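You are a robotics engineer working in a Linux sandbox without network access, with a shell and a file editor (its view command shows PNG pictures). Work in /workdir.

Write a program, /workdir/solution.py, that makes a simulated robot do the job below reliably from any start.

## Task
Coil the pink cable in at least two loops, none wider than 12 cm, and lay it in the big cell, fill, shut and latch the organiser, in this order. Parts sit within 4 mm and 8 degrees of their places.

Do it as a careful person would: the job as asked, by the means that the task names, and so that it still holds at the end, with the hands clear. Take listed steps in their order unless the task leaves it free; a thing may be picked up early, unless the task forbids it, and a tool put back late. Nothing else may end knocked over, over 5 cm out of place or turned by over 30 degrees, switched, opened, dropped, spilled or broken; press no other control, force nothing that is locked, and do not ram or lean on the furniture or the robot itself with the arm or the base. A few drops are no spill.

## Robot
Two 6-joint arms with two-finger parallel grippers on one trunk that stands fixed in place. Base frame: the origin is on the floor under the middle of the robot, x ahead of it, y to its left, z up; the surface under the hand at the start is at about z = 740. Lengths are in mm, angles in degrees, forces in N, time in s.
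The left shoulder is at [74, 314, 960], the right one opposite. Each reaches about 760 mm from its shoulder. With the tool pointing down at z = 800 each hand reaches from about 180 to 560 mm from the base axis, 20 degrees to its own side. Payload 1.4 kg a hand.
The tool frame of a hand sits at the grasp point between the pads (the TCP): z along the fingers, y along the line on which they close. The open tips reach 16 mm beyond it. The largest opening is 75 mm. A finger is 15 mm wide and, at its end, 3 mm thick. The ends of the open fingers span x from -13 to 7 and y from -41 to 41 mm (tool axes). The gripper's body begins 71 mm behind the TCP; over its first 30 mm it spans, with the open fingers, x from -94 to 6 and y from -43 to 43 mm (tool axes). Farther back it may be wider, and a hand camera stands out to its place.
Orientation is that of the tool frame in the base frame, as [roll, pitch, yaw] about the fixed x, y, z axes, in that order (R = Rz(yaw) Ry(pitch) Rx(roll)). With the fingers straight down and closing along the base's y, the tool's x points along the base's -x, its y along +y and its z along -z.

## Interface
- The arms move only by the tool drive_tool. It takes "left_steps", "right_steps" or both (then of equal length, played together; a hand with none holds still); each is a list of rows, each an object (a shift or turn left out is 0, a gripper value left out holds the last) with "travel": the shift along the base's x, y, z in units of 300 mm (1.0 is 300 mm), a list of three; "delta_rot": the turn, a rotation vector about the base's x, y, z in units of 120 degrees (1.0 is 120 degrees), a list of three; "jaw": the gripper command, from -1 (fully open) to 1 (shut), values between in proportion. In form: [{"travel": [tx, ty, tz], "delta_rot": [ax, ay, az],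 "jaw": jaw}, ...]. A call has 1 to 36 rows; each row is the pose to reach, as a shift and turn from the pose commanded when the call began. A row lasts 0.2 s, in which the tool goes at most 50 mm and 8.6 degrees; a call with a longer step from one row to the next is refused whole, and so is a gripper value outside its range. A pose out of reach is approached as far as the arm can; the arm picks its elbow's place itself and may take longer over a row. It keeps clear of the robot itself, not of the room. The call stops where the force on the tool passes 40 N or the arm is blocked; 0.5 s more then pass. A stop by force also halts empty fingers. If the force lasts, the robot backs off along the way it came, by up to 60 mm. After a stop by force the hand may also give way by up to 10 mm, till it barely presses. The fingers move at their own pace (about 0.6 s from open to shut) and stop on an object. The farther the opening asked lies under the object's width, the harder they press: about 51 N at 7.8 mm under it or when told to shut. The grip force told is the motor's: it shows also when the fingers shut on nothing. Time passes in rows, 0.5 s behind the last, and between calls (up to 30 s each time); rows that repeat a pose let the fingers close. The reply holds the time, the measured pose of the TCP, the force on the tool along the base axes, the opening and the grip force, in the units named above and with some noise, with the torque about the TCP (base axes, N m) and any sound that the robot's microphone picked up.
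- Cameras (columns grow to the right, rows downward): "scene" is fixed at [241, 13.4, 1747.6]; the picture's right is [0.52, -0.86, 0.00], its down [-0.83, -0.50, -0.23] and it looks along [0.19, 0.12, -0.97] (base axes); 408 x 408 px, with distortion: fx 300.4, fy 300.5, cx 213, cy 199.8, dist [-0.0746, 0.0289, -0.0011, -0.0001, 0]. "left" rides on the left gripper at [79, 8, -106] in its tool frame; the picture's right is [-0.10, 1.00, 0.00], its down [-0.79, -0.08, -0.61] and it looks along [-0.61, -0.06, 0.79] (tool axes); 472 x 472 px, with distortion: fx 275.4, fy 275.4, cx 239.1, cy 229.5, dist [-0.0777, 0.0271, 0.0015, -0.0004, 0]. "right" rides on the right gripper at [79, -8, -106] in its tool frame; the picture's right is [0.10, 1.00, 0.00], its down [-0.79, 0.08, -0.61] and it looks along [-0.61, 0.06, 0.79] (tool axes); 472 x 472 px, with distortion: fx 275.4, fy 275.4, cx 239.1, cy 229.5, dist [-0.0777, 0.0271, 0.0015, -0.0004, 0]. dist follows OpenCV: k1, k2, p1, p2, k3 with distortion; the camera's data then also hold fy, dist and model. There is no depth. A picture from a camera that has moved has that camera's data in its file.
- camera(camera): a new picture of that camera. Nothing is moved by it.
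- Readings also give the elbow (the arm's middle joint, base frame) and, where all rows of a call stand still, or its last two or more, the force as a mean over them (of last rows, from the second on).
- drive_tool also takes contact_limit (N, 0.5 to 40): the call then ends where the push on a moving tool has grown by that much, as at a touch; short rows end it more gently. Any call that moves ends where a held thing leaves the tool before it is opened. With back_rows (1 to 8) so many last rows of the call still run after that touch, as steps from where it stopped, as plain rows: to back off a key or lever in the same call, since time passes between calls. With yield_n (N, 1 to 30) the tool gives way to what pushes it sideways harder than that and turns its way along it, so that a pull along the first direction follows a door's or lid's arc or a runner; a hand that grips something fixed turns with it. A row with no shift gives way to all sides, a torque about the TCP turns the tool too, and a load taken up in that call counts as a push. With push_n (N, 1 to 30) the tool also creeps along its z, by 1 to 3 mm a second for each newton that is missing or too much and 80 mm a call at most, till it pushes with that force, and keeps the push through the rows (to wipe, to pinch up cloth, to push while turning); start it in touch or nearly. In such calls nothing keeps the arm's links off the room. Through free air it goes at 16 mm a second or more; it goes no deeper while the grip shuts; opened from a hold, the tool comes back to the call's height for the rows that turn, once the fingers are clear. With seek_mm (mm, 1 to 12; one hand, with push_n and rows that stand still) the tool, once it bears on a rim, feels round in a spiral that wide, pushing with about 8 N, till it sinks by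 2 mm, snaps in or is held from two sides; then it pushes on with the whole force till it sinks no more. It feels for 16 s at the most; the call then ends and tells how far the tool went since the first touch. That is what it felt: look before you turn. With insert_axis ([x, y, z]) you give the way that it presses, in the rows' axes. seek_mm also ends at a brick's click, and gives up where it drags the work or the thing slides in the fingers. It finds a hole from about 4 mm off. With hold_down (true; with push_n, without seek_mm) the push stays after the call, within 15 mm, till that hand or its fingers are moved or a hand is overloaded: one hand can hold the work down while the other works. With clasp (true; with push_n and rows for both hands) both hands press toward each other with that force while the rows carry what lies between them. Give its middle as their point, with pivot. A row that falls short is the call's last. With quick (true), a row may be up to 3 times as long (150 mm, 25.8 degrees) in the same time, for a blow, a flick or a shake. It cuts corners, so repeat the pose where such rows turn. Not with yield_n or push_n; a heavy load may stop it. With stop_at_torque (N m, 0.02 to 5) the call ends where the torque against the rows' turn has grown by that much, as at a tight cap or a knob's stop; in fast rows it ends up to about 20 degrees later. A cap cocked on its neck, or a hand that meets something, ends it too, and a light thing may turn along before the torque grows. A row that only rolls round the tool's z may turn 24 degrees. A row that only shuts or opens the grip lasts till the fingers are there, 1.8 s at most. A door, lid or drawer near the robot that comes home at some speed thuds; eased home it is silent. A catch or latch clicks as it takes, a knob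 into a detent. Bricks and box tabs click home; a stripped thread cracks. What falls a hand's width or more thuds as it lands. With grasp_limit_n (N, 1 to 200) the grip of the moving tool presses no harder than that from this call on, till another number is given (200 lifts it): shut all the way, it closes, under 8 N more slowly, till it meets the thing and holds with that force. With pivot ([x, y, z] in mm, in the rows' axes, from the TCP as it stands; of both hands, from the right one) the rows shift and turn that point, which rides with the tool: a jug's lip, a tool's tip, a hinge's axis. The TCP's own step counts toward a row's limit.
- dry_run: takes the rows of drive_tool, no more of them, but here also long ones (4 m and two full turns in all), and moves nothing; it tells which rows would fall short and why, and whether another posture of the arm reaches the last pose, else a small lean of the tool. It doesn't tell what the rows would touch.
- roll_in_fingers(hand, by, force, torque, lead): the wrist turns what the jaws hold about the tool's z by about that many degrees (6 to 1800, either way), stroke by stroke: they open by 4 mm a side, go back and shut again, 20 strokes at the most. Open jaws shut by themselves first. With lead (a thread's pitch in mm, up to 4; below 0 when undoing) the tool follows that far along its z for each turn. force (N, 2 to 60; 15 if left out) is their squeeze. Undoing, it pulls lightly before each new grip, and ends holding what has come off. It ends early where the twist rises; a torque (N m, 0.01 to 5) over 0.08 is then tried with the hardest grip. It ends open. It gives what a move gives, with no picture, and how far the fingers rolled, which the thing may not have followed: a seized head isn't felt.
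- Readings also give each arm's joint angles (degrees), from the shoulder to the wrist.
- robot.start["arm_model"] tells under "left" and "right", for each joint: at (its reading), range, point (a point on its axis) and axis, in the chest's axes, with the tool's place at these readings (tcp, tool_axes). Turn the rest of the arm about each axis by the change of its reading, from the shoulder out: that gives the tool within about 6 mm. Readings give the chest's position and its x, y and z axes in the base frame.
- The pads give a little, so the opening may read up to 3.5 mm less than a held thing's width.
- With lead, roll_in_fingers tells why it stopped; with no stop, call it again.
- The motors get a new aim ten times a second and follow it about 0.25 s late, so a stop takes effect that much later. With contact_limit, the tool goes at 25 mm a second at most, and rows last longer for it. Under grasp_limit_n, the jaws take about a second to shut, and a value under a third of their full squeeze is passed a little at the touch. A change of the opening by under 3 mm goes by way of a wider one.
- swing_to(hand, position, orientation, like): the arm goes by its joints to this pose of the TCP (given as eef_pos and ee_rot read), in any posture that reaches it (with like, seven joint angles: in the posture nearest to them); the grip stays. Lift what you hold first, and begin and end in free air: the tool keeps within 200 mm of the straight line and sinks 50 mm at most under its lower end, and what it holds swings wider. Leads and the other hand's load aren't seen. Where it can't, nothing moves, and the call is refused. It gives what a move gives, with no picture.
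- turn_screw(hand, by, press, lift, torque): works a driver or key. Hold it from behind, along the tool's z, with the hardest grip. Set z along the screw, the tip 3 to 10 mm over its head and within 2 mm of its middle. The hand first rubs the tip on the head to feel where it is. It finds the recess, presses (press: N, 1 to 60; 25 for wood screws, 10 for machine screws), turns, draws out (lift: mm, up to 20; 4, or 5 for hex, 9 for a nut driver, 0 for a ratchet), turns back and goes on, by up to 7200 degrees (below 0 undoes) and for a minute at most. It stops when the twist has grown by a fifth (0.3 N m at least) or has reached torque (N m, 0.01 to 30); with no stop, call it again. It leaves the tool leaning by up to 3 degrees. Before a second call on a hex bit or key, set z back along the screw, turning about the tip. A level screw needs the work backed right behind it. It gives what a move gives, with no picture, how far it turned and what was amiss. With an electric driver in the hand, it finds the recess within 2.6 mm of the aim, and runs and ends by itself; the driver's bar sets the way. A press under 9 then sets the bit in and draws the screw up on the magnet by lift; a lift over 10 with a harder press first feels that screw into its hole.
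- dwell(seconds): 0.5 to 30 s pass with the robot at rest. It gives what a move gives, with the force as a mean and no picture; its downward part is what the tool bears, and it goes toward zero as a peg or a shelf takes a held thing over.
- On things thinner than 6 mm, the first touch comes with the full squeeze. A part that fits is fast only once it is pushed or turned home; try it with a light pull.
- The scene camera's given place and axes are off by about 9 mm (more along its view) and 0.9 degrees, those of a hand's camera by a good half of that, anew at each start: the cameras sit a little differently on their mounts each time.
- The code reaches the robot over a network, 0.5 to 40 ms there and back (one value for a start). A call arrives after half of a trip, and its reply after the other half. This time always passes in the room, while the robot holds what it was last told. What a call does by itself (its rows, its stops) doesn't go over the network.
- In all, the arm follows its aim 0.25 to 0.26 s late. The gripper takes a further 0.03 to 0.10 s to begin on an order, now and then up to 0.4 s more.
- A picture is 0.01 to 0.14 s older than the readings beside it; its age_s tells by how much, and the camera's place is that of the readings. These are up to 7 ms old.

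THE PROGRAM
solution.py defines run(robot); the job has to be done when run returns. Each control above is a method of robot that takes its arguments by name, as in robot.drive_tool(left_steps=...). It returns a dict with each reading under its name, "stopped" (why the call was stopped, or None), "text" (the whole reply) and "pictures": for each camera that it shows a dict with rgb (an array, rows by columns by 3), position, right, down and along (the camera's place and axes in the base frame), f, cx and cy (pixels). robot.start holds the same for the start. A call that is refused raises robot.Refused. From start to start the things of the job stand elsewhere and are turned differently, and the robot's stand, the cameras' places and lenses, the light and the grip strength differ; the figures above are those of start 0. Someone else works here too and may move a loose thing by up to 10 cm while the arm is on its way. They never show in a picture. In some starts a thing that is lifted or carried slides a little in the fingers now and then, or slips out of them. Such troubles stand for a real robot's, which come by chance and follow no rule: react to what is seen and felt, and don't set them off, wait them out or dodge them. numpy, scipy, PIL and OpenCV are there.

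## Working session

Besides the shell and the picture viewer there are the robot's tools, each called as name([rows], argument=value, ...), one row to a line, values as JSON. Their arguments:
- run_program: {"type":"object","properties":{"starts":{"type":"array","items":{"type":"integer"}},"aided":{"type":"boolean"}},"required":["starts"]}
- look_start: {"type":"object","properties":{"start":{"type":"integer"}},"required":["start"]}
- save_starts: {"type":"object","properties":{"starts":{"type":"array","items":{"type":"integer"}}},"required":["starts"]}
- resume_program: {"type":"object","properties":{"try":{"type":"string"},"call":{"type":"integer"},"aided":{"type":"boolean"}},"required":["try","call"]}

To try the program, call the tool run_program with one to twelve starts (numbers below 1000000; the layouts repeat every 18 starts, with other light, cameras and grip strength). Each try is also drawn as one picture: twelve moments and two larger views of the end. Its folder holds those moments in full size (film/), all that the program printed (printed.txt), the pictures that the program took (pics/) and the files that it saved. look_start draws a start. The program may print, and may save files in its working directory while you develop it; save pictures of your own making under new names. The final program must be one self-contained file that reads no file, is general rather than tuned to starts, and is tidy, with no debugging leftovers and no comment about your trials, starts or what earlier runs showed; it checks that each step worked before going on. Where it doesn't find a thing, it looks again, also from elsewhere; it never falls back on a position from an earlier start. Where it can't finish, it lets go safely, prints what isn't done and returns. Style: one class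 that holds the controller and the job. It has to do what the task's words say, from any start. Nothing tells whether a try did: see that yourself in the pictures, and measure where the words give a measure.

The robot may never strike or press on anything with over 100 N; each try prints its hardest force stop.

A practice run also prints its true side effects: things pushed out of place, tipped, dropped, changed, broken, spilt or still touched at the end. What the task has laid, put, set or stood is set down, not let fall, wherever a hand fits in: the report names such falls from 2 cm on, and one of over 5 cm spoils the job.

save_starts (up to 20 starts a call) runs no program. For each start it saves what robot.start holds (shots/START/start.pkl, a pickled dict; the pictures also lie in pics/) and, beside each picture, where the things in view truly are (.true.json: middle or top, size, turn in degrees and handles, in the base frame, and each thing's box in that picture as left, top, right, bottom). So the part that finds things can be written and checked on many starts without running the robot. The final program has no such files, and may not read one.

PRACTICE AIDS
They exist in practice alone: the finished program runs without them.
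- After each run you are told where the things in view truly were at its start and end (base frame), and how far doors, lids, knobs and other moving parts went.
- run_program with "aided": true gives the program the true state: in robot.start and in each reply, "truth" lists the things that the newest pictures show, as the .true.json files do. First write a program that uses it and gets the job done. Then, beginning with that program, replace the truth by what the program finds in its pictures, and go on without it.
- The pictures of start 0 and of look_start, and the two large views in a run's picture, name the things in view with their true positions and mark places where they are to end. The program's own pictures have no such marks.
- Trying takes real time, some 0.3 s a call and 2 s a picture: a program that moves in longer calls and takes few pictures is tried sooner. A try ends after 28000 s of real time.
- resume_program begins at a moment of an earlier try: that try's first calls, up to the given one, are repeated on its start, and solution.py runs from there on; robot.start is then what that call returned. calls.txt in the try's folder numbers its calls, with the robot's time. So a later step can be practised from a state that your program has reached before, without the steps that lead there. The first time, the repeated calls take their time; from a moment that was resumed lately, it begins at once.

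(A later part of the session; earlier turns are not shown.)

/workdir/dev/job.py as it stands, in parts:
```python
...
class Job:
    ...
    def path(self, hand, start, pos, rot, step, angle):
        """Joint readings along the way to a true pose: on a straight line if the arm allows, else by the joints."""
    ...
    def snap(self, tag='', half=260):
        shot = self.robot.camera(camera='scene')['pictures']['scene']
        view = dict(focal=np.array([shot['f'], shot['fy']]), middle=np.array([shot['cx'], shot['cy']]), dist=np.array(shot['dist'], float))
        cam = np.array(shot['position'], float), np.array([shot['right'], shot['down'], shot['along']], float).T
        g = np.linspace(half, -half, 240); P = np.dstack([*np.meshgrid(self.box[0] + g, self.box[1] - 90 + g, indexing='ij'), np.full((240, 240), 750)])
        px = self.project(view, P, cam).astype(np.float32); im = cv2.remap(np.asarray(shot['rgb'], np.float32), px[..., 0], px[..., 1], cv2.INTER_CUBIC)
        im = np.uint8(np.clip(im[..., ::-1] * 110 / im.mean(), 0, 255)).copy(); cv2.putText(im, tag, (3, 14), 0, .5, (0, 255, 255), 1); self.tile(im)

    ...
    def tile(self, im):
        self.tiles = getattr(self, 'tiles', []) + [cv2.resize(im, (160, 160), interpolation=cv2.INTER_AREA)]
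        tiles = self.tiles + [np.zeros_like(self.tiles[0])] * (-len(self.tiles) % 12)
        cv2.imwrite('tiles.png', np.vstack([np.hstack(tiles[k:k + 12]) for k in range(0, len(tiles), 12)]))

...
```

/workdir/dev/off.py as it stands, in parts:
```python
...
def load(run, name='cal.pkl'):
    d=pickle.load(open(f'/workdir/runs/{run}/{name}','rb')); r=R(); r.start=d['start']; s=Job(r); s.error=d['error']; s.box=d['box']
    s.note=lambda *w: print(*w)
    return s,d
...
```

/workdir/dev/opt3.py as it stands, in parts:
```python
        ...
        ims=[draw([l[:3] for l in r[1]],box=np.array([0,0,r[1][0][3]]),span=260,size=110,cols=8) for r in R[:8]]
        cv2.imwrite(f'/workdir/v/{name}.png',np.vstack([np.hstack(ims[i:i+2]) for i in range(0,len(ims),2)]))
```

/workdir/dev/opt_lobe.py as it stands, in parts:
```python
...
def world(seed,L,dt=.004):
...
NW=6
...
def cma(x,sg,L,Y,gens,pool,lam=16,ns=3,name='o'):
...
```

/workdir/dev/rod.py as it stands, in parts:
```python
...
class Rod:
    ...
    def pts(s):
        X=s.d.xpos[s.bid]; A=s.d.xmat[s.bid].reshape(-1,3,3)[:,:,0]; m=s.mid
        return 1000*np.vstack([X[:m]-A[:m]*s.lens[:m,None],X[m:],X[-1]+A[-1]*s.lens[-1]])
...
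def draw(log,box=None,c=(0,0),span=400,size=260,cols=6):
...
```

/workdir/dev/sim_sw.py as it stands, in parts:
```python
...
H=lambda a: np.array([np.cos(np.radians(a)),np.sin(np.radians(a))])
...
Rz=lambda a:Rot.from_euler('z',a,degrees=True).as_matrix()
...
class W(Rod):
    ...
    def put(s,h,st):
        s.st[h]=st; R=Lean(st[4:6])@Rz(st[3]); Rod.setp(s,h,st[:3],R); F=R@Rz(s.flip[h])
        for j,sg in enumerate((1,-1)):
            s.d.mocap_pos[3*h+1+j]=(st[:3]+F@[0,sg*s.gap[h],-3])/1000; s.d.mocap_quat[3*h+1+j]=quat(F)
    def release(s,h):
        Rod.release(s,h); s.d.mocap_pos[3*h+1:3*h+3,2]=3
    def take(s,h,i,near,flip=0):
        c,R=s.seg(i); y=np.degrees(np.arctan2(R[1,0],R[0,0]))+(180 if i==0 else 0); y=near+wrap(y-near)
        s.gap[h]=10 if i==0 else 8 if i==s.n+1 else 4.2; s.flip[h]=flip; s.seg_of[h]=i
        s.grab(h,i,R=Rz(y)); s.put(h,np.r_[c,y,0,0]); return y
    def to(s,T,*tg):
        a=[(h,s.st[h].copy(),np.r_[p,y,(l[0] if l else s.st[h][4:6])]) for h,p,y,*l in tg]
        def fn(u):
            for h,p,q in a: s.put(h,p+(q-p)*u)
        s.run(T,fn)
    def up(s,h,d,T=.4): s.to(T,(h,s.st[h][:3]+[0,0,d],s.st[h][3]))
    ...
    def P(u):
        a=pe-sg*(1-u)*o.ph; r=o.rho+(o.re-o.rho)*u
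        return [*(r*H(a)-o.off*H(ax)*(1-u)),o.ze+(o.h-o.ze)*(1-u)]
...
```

```bash
cd /workdir && cat dev/sim_sw.py dev/opt_lobe.py; sed -n 70,140p dev/rod.py
```

```text
import sys; sys.path.insert(0,'/workdir/dev')
from rod import *
from sim_rel import widths
from multiprocessing import Pool
H=lambda a: np.array([np.cos(np.radians(a)),np.sin(np.radians(a))])
wrap=lambda a:(a+180)%360-180
Rz=lambda a:Rot.from_euler('z',a,degrees=True).as_matrix()
def Lean(v): return Rot.from_rotvec(np.radians([-v[1],v[0],0])).as_matrix()   # top leans toward v (degrees)
class W(Rod):
    """hand state: position, yaw of the held piece's forward direction, lean vector"""
    def init(s): s.st=[None,None]; s.gap=[0,0]; s.flip=[0,0]; s.seg_of=[0,0]; return s
    def put(s,h,st):
        s.st[h]=st; R=Lean(st[4:6])@Rz(st[3]); Rod.setp(s,h,st[:3],R); F=R@Rz(s.flip[h])
        for j,sg in enumerate((1,-1)):
            s.d.mocap_pos[3*h+1+j]=(st[:3]+F@[0,sg*s.gap[h],-3])/1000; s.d.mocap_quat[3*h+1+j]=quat(F)
    def release(s,h):
        Rod.release(s,h); s.d.mocap_pos[3*h+1:3*h+3,2]=3
    def take(s,h,i,near,flip=0):
        c,R=s.seg(i); y=np.degrees(np.arctan2(R[1,0],R[0,0]))+(180 if i==0 else 0); y=near+wrap(y-near)
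        s.gap[h]=10 if i==0 else 8 if i==s.n+1 else 4.2; s.flip[h]=flip; s.seg_of[h]=i
        s.grab(h,i,R=Rz(y)); s.put(h,np.r_[c,y,0,0]); return y
    def to(s,T,*tg):
        a=[(h,s.st[h].copy(),np.r_[p,y,(l[0] if l else s.st[h][4:6])]) for h,p,y,*l in tg]
        def fn(u):
            for h,p,q in a: s.put(h,p+(q-p)*u)
        s.run(T,fn)
    def up(s,h,d,T=.4): s.to(T,(h,s.st[h][:3]+[0,0,d],s.st[h][3]))
def lay(s,h,sg,ax,o,y1,pe,snaps=(5,11,17)):
    """sg=+1 counter-clockwise. ax: angle of the anchor round the cell."""
    y0=s.st[h][3]; N=20
    def P(u):
        a=pe-sg*(1-u)*o.ph; r=o.rho+(o.re-o.rho)*u
        return [*(r*H(a)-o.off*H(ax)*(1-u)),o.ze+(o.h-o.ze)*(1-u)]
    ya=y0+(y1-y0)*o.pre
    s.to(1.5,(h,P(0),ya)); s.snap('top')
    for j in range(1,N+1):
        u=j/N; s.to(.2,(h,P(u),ya+(y1-ya)*min(1,u/o.done)))
        if j in snaps: s.snap(j)
    s.snap('end'); s.release(h); s.run(.8); s.snap('free')
def trial(kw):
    o=dict(mid=22,h=300,rho=30,re=35,ph=360,off=20,pre=.5,done=.9,ze=16,mu=.65,mub=.65,Lgb=98,gj=1,sh=13,ra=62,za=12,YA=-343,YB=343,ax=225,pe=60,m2=18,anc=1); o.update(kw); o=type('o',(),o)
    S={13:S13,1:S1}[o.sh]; S=S-S[0]+[130,-200]
    s=W(S,Lgb=o.Lgb,gj=o.gj,mu=o.mu,mub=o.mub,ky=1/50,mw=.15,ms=.07,box=(0,0,0)).init()
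    s.take(0,0,0,180); s.up(0,80); s.to(2.5,(0,[-20,330,70],90)); s.up(0,0)
    s.take(1,o.mid,270,180); s.up(1,50)
    s.to(1.2,(1,[*(o.ra*H(o.ax)),60],o.ax+90,45*H(o.ax)),(0,[60,330,60],0)); s.up(1,o.za-60); s.snap(str(list(kw.values())))
    lay(s,0,-1,o.ax,o,o.YA,o.pe)
    s.release(1); s.run(.6); s.snap('swap')
    s.take(1,s.n+1,-60); s.up(1,10); p=s.st[1][:3]
    if o.anc:
        P=s.pts()[10:28]; i=10+np.argmax((P[:-1,:2]+P[1:,:2])@H(135)); y=s.take(0,i,225,180)
        s.to(.6,(0,[*(o.ra*H(135)),o.za],225,45*H(135)))
    s.to(1,(1,[80,-300,40],30))
    lay(s,1,1,135,o,o.YB,-o.pe,(8,14))
    s.release(0); s.run(.6); s.snap('done')
    print(kw,widths(s.pts()),flush=True)
    return s.log
def main(trial):
    A=eval(sys.argv[1])
    with Pool(2) as p: L=p.map(trial,A)
    m=max(map(len,L))
    cv2.imwrite('/workdir/v/a.png',np.vstack([draw(l,box=np.array([0,0,0.]),c=(0,0),span=230,size=135,cols=m) for l in L]))
if __name__=='__main__': main(trial)
import sys,time,pickle; sys.path.insert(0,'/workdir/dev')
from sim_sw import *
from sim_rel import setshape
def halves():
    out=[]
    for S in (S1,S13):
        P=resample(S,45); a=np.unwrap(np.arctan2(*np.diff(P,axis=0).T[::-1])); k=np.diff(a)
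        out+=[(k,0),(k[::-1],1)]
    return out
HV=halves()
def world(seed,L,dt=.004):
    g=np.random.default_rng(seed); k,wide=HV[seed%4]; L=L+g.uniform(-25,25); n=int(round(L/20.1))
    s=W(np.c_[np.linspace(0,1,5)*L,np.full(5,-400)],l0=.015,l1=.038 if wide else .028,settle=.004,Lgb=98*g.uniform(.92,1.08),gj=g.uniform(.7,1.1),mu=g.uniform(.5,.8),mub=g.uniform(.4,.8),ky=g.uniform(.9,1.1)/50,mw=.15,ms=.15 if wide else .07,n=n,L=L,box=(0,0,g.uniform(-35,35)),dt=dt).init()
    mem=np.clip(np.r_[k,0][-(n+1):],-.45,.45)+g.normal(0,.06,n+1); mem[-1]+=g.uniform(0,.7); mem[0]+=g.uniform(0,.5)
    sg=np.where(np.arange(n+1)<s.mid,-1,1)
    # start: an arc from the anchor, rising to the plug
    Ls=s.lens*1000; t=np.radians(180+np.r_[0,np.cumsum(mem)]*0+np.linspace(0,200,n+2)); up=np.radians(np.linspace(0,25,n+2))
    P=np.vstack([[0,0,0],np.cumsum(Ls[:,None]*np.c_[np.cos(t)*np.cos(up),np.sin(t)*np.cos(up),np.sin(up)],0)]); P+=[0,50,45]-(P[0]+P[1])/2
    s.m.qpos_spring[s.qz]=mem*sg; s.m.qpos_spring[s.qy]=g.normal(0,.05,n+1); setshape(s,P)
    s.grab(0,0,R=Rz(180)); s.gap[0]=4.2; s.flip[0]=180*g.integers(2); s.put(0,np.r_[0,50,45,180,0,0.])
    c,R=s.seg(n+1); s.grab(1,n+1,R=R); s.gap[1]=10 if wide else 8; s.flip[1]=180; s.st[1]=np.r_[c,380,-25*H(20)]
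    return s,g
NW=6
def unpack(x): return x[:4],x[4:].reshape(NW,4)
def run(x,seed,L,Y,log=False):
    s,g=world(seed,L); A,Wp=unpack(x); ea=np.r_[g.normal(0,5,2),g.normal(0,2)]; eh=np.r_[g.normal(0,5,2),g.normal(0,2)]; Y=Y+g.uniform(-25,25)
    hy=180+A[2]+g.normal(0,6); anchor=(0,np.r_[0,A[0],A[1]]+ea,hy,40*H(hy-90)+A[3]*H(hy))
    ld=H(270+g.uniform(-45,45)); lean=lambda z:(15+z/14)*ld
    for j,w in enumerate(Wp):
        y=180+Y-w[3]; tg=[(1,w[:3]+eh,y,lean(w[2])*g.uniform(.5,1.2))]
        T=1.0 if j==0 else .55
        s.to(T,*(tg+[anchor] if j==0 else tg))
        if log: s.snap(j)
    s.run(.1); s.release(1); s.run(.5); P=s.pts()
    if not np.isfinite(P).all(): return 100,[]
    Q=P[3:,:2]@Rz(s.box[2])[:2,:2]; out=np.maximum(np.abs(Q)-[60,64],0).max(1); z=P[3:,2]
    a=np.unwrap(np.arctan2(P[:,1],P[:,0])); turn=(a[-1]-a[0])/2/np.pi; r=np.linalg.norm(P[:-1,:2],axis=1)
    c=np.sqrt(out.max())+.1*out.mean()+.15*np.maximum(z[3:]-20,0).mean()+.04*max(0,z[3:].max()-25)+6*max(0,1.3-turn*440/L)+.05*max(0,r.max()-56)+.05*max(0,25-r.min())
    if log: s.snap('%.1f t%.2f'%(c,turn))
    return c,[(t,P,Hh,s.box[2]) for t,P,Hh in s.log]
def limits(x):
    A,Wp=unpack(x); p=0
    p+=max(0,ZA-A[1])+max(0,A[0]-58)+max(0,abs(A[3])-25)*.3
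    for j,w in enumerate(Wp):
        p+=max(0,w[2]-330)*.2+max(0,-w[3])*.3+max(0,np.hypot(w[0],w[1])-150)*.2
        if w[2]<220: p+=max(0,80-np.hypot(w[0],w[1]-A[0]))*.3+max(0,w[1]-(A[0]-50))*.3
        p+=max(0,(XMIN if w[2]<170 else -90)-w[0])*.3+max(0,w[0]-(90 if w[2]>170 else XMAX))*.3
        p+=max(0,(14 if np.hypot(w[0],w[1])<42 else 40)-w[2])*.5
    p+=max(0,Wp[-1,2]-24)*.5+max(0,np.hypot(*Wp[-1,:2])-42)*.5
    return p*.3
ZA=28
import os
XMIN=float(os.environ.get('XMIN',-200)); XMAX=float(os.environ.get('XMAX',200))
def ev(a): return run(*a)[0]
def show(x,L,Y,seeds,pool):
    R=pool.starmap(run,[(x,k,L,Y,True) for k in seeds]); ims=[draw([l[:3] for l in r[1]],box=np.array([0,0,r[1][0][3]]),span=230,size=120,cols=7) for r in R]
    cv2.imwrite('/workdir/v/o.png',np.vstack([np.hstack(ims[i:i+2]) for i in range(0,len(ims),2)])); return [round(r[0],1) for r in R]
X0=np.r_[48,26,10,10, 0,-10,300,120, 25,-20,240,90, 25,-5,180,60, -20,-25,120,30, -10,-45,60,0, 25,-30,20,0.]
SG=np.r_[5,4,15,10,np.tile([22,22,25,35],5),15,12,3,15.]
def cma(x,sg,L,Y,gens,pool,lam=16,ns=3,name='o'):
    n=len(x); mu=lam//2; w=np.log(mu+.5)-np.log(np.arange(1,mu+1)); w/=w.sum(); me=1/(w**2).sum()
    C=np.eye(n); pc=np.zeros(n); cc=4/(n+4); c1=2/((n+1.3)**2+me)*3; cm=3*2*(me-2+1/me)/((n+2)**2+me); g=np.random.default_rng(); sig=1
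    for it in range(gens):
        B=np.linalg.cholesky(C); Z=g.standard_normal((lam//2,n))@B.T; Z=np.vstack([Z,-Z]); X=x+sig*Z*sg; seeds=g.integers(10**6)*4+np.arange(ns)+g.integers(4)
        f=np.array(pool.map(ev,[(c,int(k),L,Y) for c in X for k in seeds],chunksize=ns)).reshape(lam,ns).mean(1); F=f+[limits(c) for c in X]
        o=np.argsort(F)[:mu]; d=w@Z[o]; x=x+sig*d*sg; pc=(1-cc)*pc+np.sqrt(cc*(2-cc)*me)*d
        C=(1-c1-cm)*C+c1*np.outer(pc,pc)+cm*(Z[o].T*w)@Z[o]; sig*=.975
        print(it,'med %.2f best %.2f lim %.2f'%(np.median(f),f[o[0]],limits(x)),flush=True); pickle.dump(x,open(f'/workdir/v/{name}.pkl','wb'))
    return x
if __name__=='__main__':
    L,Y,gens=map(int,sys.argv[1:4]); name=sys.argv[4]; x=pickle.load(open(f'/workdir/v/{sys.argv[5]}.pkl','rb')) if len(sys.argv)>5 else X0
    with Pool(2) as pool:
        if gens: x=cma(x,SG*(float(sys.argv[6]) if len(sys.argv)>6 else 1),L,Y,gens,pool,name=name)
        t=time.time(); print(show(x,L,Y,range(10),pool),time.time()-t); print(np.round(x[:4])); print(np.round(x[4:]).reshape(-1,4))
        s.d.eq_active[h*(s.n+2):(h+1)*(s.n+2)]=0; s.hp[h]=None
    def move(s,T,*tg):
        """tg: (h, p, rotvec degrees)"""
        st=[(h,s.hp[h][0],np.array(p,float),s.hp[h][1],np.radians(rv)) for h,p,rv in tg]
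        def fn(u):
            for h,p0,p1,R0,rv in st: s.setp(h,p0+(p1-p0)*u,Rot.from_rotvec(rv*u).as_matrix()@R0)
        s.run(T,fn)
    def snap(s,t=''): s.log.append((t,s.pts(),[None if h is None else h[0].copy() for h in s.hp]))
def draw(log,box=None,c=(0,0),span=400,size=260,cols=6):
    ims=[]
    for t,P,H in log:
        k=size/span; im=np.full((size+size//2,size,3),245,np.uint8)
        tp=lambda p:(int((size/2-(p[1]-c[1])*k)*16),int((size/2-(p[0]-c[0])*k)*16)); sd=lambda p:(tp(p)[0],int((size*1.5-4-p[2]*k)*16))
        if box is not None:
            R=Rot.from_euler('z',box[2],degrees=True).as_matrix()[:2,:2]
            Q=np.array([[62,66],[62,-66],[-62,-66],[-62,66]])@R.T+box[:2]
            cv2.polylines(im,[np.int32([tp(q) for q in Q])],True,(90,90,90),1,cv2.LINE_AA,4)
            cv2.rectangle(im,sd([0,box[1]+66,27]),sd([0,box[1]-66,0]),(90,90,90),1,cv2.LINE_AA,4)
        for i in np.argsort(P[1:,2]+P[:-1,2]):
            z=(P[i,2]+P[i+1,2])/2; col=(140,60,230) if z<12 else (0,150,230) if z<27 else (200,120,0)
            w=4 if i==0 else 3 if i==len(P)-2 else 1
            cv2.line(im,tp(P[i]),tp(P[i+1]),col,w,cv2.LINE_AA,4); cv2.line(im,sd(P[i]),sd(P[i+1]),col,w,cv2.LINE_AA,4)
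        for h in H:
            if h is not None: cv2.circle(im,tp(h),60,(0,140,0),1,cv2.LINE_AA,4)
        cv2.putText(im,str(t),(3,12),0,0.4,(0,0,0),1); im[:,-1]=0; im[-1]=0; ims.append(im)
    while len(ims)%cols: ims.append(np.zeros_like(ims[0]))
    return np.vstack([np.hstack(ims[r:r+cols]) for r in range(0,len(ims),cols)])
px1=[(292,130),(290,155),(285,180),(268,205),(240,217),(200,221),(160,218),(125,225),(95,245),(78,275),(68,310),(57,410),(64,455),(85,495),(125,522),(170,538),(260,555),(340,565),(400,568),(450,562),(490,548),(520,520),(545,472),(555,420),(558,360),(555,320),(538,287),(510,265),(465,254),(420,240),(396,218),(386,190),(386,160),(390,138)]
S1=smooth([(543-v*.6,-83-u*.6) for u,v in px1])
px13=[(68,138),(55,163),(44,188),(22,202),(0,212),(-17,235),(-14,263),(0,283),(30,314),(62,337),(100,346),(140,342),(200,318),(260,293),(300,272),(320,238),(314,202),(285,178),(235,164),(200,168),(175,187),(155,210),(132,219),(113,210),(109,188),(120,168)]
S13=smooth([(533-v,12-u) for u,v in px13])
```

```bash
cd /workdir && cat > dev/opt4.py <<'EOF'
import sys,time,pickle,os; sys.path.insert(0,'/workdir/dev')
from sim_sw import *
import opt_lobe as O
from scipy.spatial.distance import pdist
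L=442; NW=6
DES={'a':((0,100),0,(130,150)),'b':((80,160),120,(160,140)),'c':((40,125),80,(160,150)),'d':((60,140),0,(160,140)),'e':((110,),0,(165,)),'f':((60,140,220),100,(160,140,130))}
def idx(s,d): return s.n+1 if d==0 else int(np.clip(round(s.n+.5-d/(s.l*1000)),1,s.n))
def prep(des,seed,log=False):
    ks,sg,th=DES[des]; s,g=O.world(seed//2*4+(seed&1)*3,L); ea=np.r_[g.normal(0,3,2),g.normal(0,1.5)]; hy=180+g.normal(0,5); A=np.r_[25*H(137),50]+ea
    s.to(.6,(0,A,hy+47,28*H(137)),(1,[70,-290,60],320,[0,0])); s.to(.3,(1,[80,-280,6],310)); s.release(1); s.run(.2); y=330
    for j,(d,t) in enumerate(zip(ks,th)):
        i=idx(s,d+(g.normal(0,5) if d else 0)); y=s.take(1,i,y); ln=(i-.5)*s.l*1000+7; u=272+g.normal(0,8); p=np.r_[A[:2]+(ln-g.uniform(22,38))*H(u),12]
        s.to(.4,(1,p+[*(-25*H(u)),0],u+t/2)); s.to(.4,(1,p,u+t+g.normal(0,8)))
        if log: s.snap('k')
        if j<len(ks)-1: s.to(.3,(1,np.r_[p[:2]-60*H(u)+20*H(u+90),4],u+t-20)); y=330
        else: q=A[:2]+.5*ln*H(283); s.to(.5,(1,[*(q+[10,-30]),50],470)); s.to(.3,(1,[*q,4],480)); y=450
        s.release(1); s.run(.25)
        if log: s.snap('r')
    i=idx(s,sg+(g.normal(0,5) if sg else 0)); y0=s.take(1,i,y,180)
    if log: s.snap('%d'%(y0-180))
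    s.up(1,50,.15); s.y0=y0; s.ea=ea; s.hy=hy; return s,g
BANK={}
def get(des,seed,log):
    if log: return prep(des,seed,True)
    k=(des,seed%48)
    if k not in BANK:
        s,g=prep(*k); BANK[k]=(s,s.d.qpos.copy(),s.m.qpos_spring.copy(),s.d.eq_active.copy(),[a.copy() for a in s.st])
    s,q,sp,eq,st=BANK[k]; s.d.qpos[:]=q; s.d.qvel[:]=0; s.d.qacc_warmstart[:]=0; s.m.qpos_spring[:]=sp; s.d.eq_active[:]=eq; s.put(0,st[0].copy()); s.put(1,st[1].copy()); mujoco.mj_forward(s.m,s.d)
    return s,np.random.default_rng(seed)
def unpack(x): return x[:4],x[4:].reshape(NW,4)
def run(x,seed,des,Y,log=False):
    s,g=get(des,seed,log); A,Wp=unpack(x); ea,hy=s.ea,s.hy; eh=np.r_[g.normal(0,4,2),g.normal(0,1.5)]; dy=g.uniform(-10,10)
    ld=H(262+g.uniform(-20,60)); lean=lambda z:g.uniform(12,30)*ld
    for j,w in enumerate(Wp):
        tg=[(1,w[:3]+eh,180+Y+dy-max(w[3],0),lean(w[2]))]
        if j==NW-1: tg.append((0,np.r_[0,A[2],A[3]]+ea,hy))
        s.to(.6 if j==0 else .4,*tg)
        if j==0: s.to(.35,(0,np.r_[0,A[0],A[1]]+ea,hy,40*H(hy-90)))
        if log and j>0: s.snap(j)
    s.run(.05); s.release(1); s.run(.45); P=s.pts()
    if not np.isfinite(P).all(): return 100,[]
    Q=P[3:,:2]@Rz(s.box[2])[:2,:2]; out=np.maximum(np.abs(Q)-[59,63],0).max(1); z=P[3:,2]; edge=(np.abs(Q)-[52,56]).max(1)>0
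    e=np.diff(P[:-1],axis=0); a=np.unwrap(np.arctan2(e[:,1],e[:,0])); turn=(a[-1]-a[0])/2/np.pi; r=np.linalg.norm(P[:-1,:2],axis=1); wd=pdist(P[:-1,:2]).max()
    b=np.unwrap(np.arctan2(P[:,1],P[:,0])); wind=(b[-1]-b[0])/2/np.pi
    c=min(7,np.sqrt(out.max())+.1*out.mean()+3*(out.max()>2))+.12*np.clip((z*edge).max()-19,0,12)+.08*np.clip(z[3:].max()-22,0,30)+min(5,5*max(0,1.3-turn)+5*max(0,1.3-wind))
    c+=.15*np.clip(r.max()-52,0,25)+.05*np.clip(wd-100,0,30)
    if log: s.snap('o%d r%d w%d t%.1f'%(out.max(),r.max(),wd,turn))
    return c,[(t,P,Hh,s.box[2]) for t,P,Hh in s.log]
def limits(x):
    A,Wp=unpack(x); p=max(0,A[0]-56)+max(0,30-A[2])
    for r,z in (A[:2],A[2:]): p+=max(0,30-(z+(65-r)*1.11-9))+max(0,9-z)
    for j,w in enumerate(Wp):
        p+=max(0,w[2]-270)*.2+max(0,-w[3])*.3+max(0,np.hypot(w[0],w[1])-140)*.2+max(0,np.interp(w[2],(50,110),(-28,-70))-w[0])*.3+max(0,w[0]-90)*.3
        if w[2]<220: p+=max(0,w[1]-(A[2 if j==NW-1 else 0]-58))*.3
        p+=max(0,(9 if np.hypot(w[0],w[1])<42 else 42)-w[2])*.5
    p+=max(0,Wp[-1,2]-16)*.5+max(0,np.hypot(*Wp[-1,:2])-40)*.5
    return p*.3
O.run,O.limits=run,limits
def start(des):
    k=1-DES[des][1]/L
    return np.r_[48,32,42,14, 0,-38,270*k,230, 75*k,-45,220*k,110, 17,-25,175*k,60, -40*k,-30,105*k,35, -25,-35,52,10, -15,-28,10,5.]
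SG=np.r_[3,3,4,3,np.tile([18,18,18,25],5),10,8,2,15.]
if __name__=='__main__':
    gens=int(sys.argv[1]); N=int(os.environ.get('N',16)); rows=[]
    with Pool(2) as pool:
        for des in sys.argv[2].split(','):
            name='r'+des; f=f'/workdir/v/{name}.pkl'; x=pickle.load(open(f,'rb')) if os.path.exists(f) else start(des[0])
            if gens: x=O.cma(x,SG*float(os.environ.get('S',1)),des[0],500,gens,pool,ns=3,name=name)
            R=pool.starmap(run,[(x,k,des[0],500,True) for k in range(N)]); print(des,'mean %.2f'%np.mean([r[0] for r in R]),*[r[1][-1][0] for r in R],sep=' | '); print(np.round(x[:4]),np.round(x[4:]).reshape(-1,4).tolist(),flush=True)
            ims=[draw([l[:3] for l in r[1]],box=np.array([0,0,r[1][0][3]]),c=(0,0),span=260,size=110,cols=14)[:,-660:] if 0 else np.hstack([draw([l[:3] for l in r[1][:-6]][-5:],box=np.array([0,0,r[1][0][3]]),c=(0,-170),span=480,size=110,cols=5),draw([l[:3] for l in r[1][-6:]],box=np.array([0,0,r[1][0][3]]),span=240,size=110,cols=6)]) for r in R[:int(os.environ.get('R',6))]]
            cv2.imwrite(f'/workdir/v/{name}.png',np.vstack(ims)); rows+=ims
    cv2.imwrite('/workdir/v/a.png',np.vstack(rows))
EOF
time N=6 R=2 python dev/opt4.py 0 a,b,c,d,f
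```

```text
a | mean 16.23 | o24 r83 w149 t1.0 | o12 r77 w121 t1.0 | o26 r87 w160 t0.9 | o19 r85 w156 t1.1 | o1 r72 w136 t1.0 | o29 r89 w148 t1.0
[48. 32. 42. 14.] [[0.0, -38.0, 270.0, 230.0], [75.0, -45.0, 220.0, 110.0], [17.0, -25.0, 175.0, 60.0], [-40.0, -30.0, 105.0, 35.0], [-25.0, -35.0, 52.0, 10.0], [-15.0, -28.0, 10.0, 5.0]]
b | mean 14.85 | o30 r70 w127 t1.5 | o39 r81 w140 t1.6 | o30 r78 w121 t1.1 | o1 r69 w122 t-0.1 | o1 r63 w111 t1.0 | o59 r108 w145 t1.4
[48. 32. 42. 14.] [[0.0, -38.0, 197.0, 230.0], [55.0, -45.0, 160.0, 110.0], [17.0, -25.0, 127.0, 60.0], [-29.0, -30.0, 76.0, 35.0], [-25.0, -35.0, 52.0, 10.0], [-15.0, -28.0, 10.0, 5.0]]
c | mean 7.84 | o26 r88 w125 t1.6 | o0 r57 w99 t1.6 | o4 r71 w123 t1.4 | o4 r67 w131 t1.4 | o0 r70 w115 t1.4 | o1 r65 w102 t1.6
[48. 32. 42. 14.] [[0.0, -38.0, 221.0, 230.0], [61.0, -45.0, 180.0, 110.0], [17.0, -25.0, 143.0, 60.0], [-33.0, -30.0, 86.0, 35.0], [-25.0, -35.0, 52.0, 10.0], [-15.0, -28.0, 10.0, 5.0]]
d | mean 13.40 | o43 r110 w147 t0.4 | o1 r70 w114 t1.3 | o5 r72 w138 t1.2 | o5 r69 w133 t1.3 | o22 r85 w119 t1.2 | o18 r88 w120 t1.3
[48. 32. 42. 14.] [[0.0, -38.0, 270.0, 230.0], [75.0, -45.0, 220.0, 110.0], [17.0, -25.0, 175.0, 60.0], [-40.0, -30.0, 105.0, 35.0], [-25.0, -35.0, 52.0, 10.0], [-15.0, -28.0, 10.0, 5.0]]
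f | mean 6.86 | o1 r68 w108 t1.6 | o1 r62 w99 t1.6 | o1 r65 w109 t1.4 | o20 r64 w105 t0.5 | o0 r60 w109 t1.1 | o1 r68 w121 t1.2
[48. 32. 42. 14.] [[0.0, -38.0, 209.0, 230.0], [58.0, -45.0, 170.0, 110.0], [17.0, -25.0, 135.0, 60.0], [-31.0, -30.0, 81.0, 35.0], [-25.0, -35.0, 52.0, 10.0], [-15.0, -28.0, 10.0, 5.0]]
real	0m11.537s
user	0m21.681s
sys	0m0.176s
```

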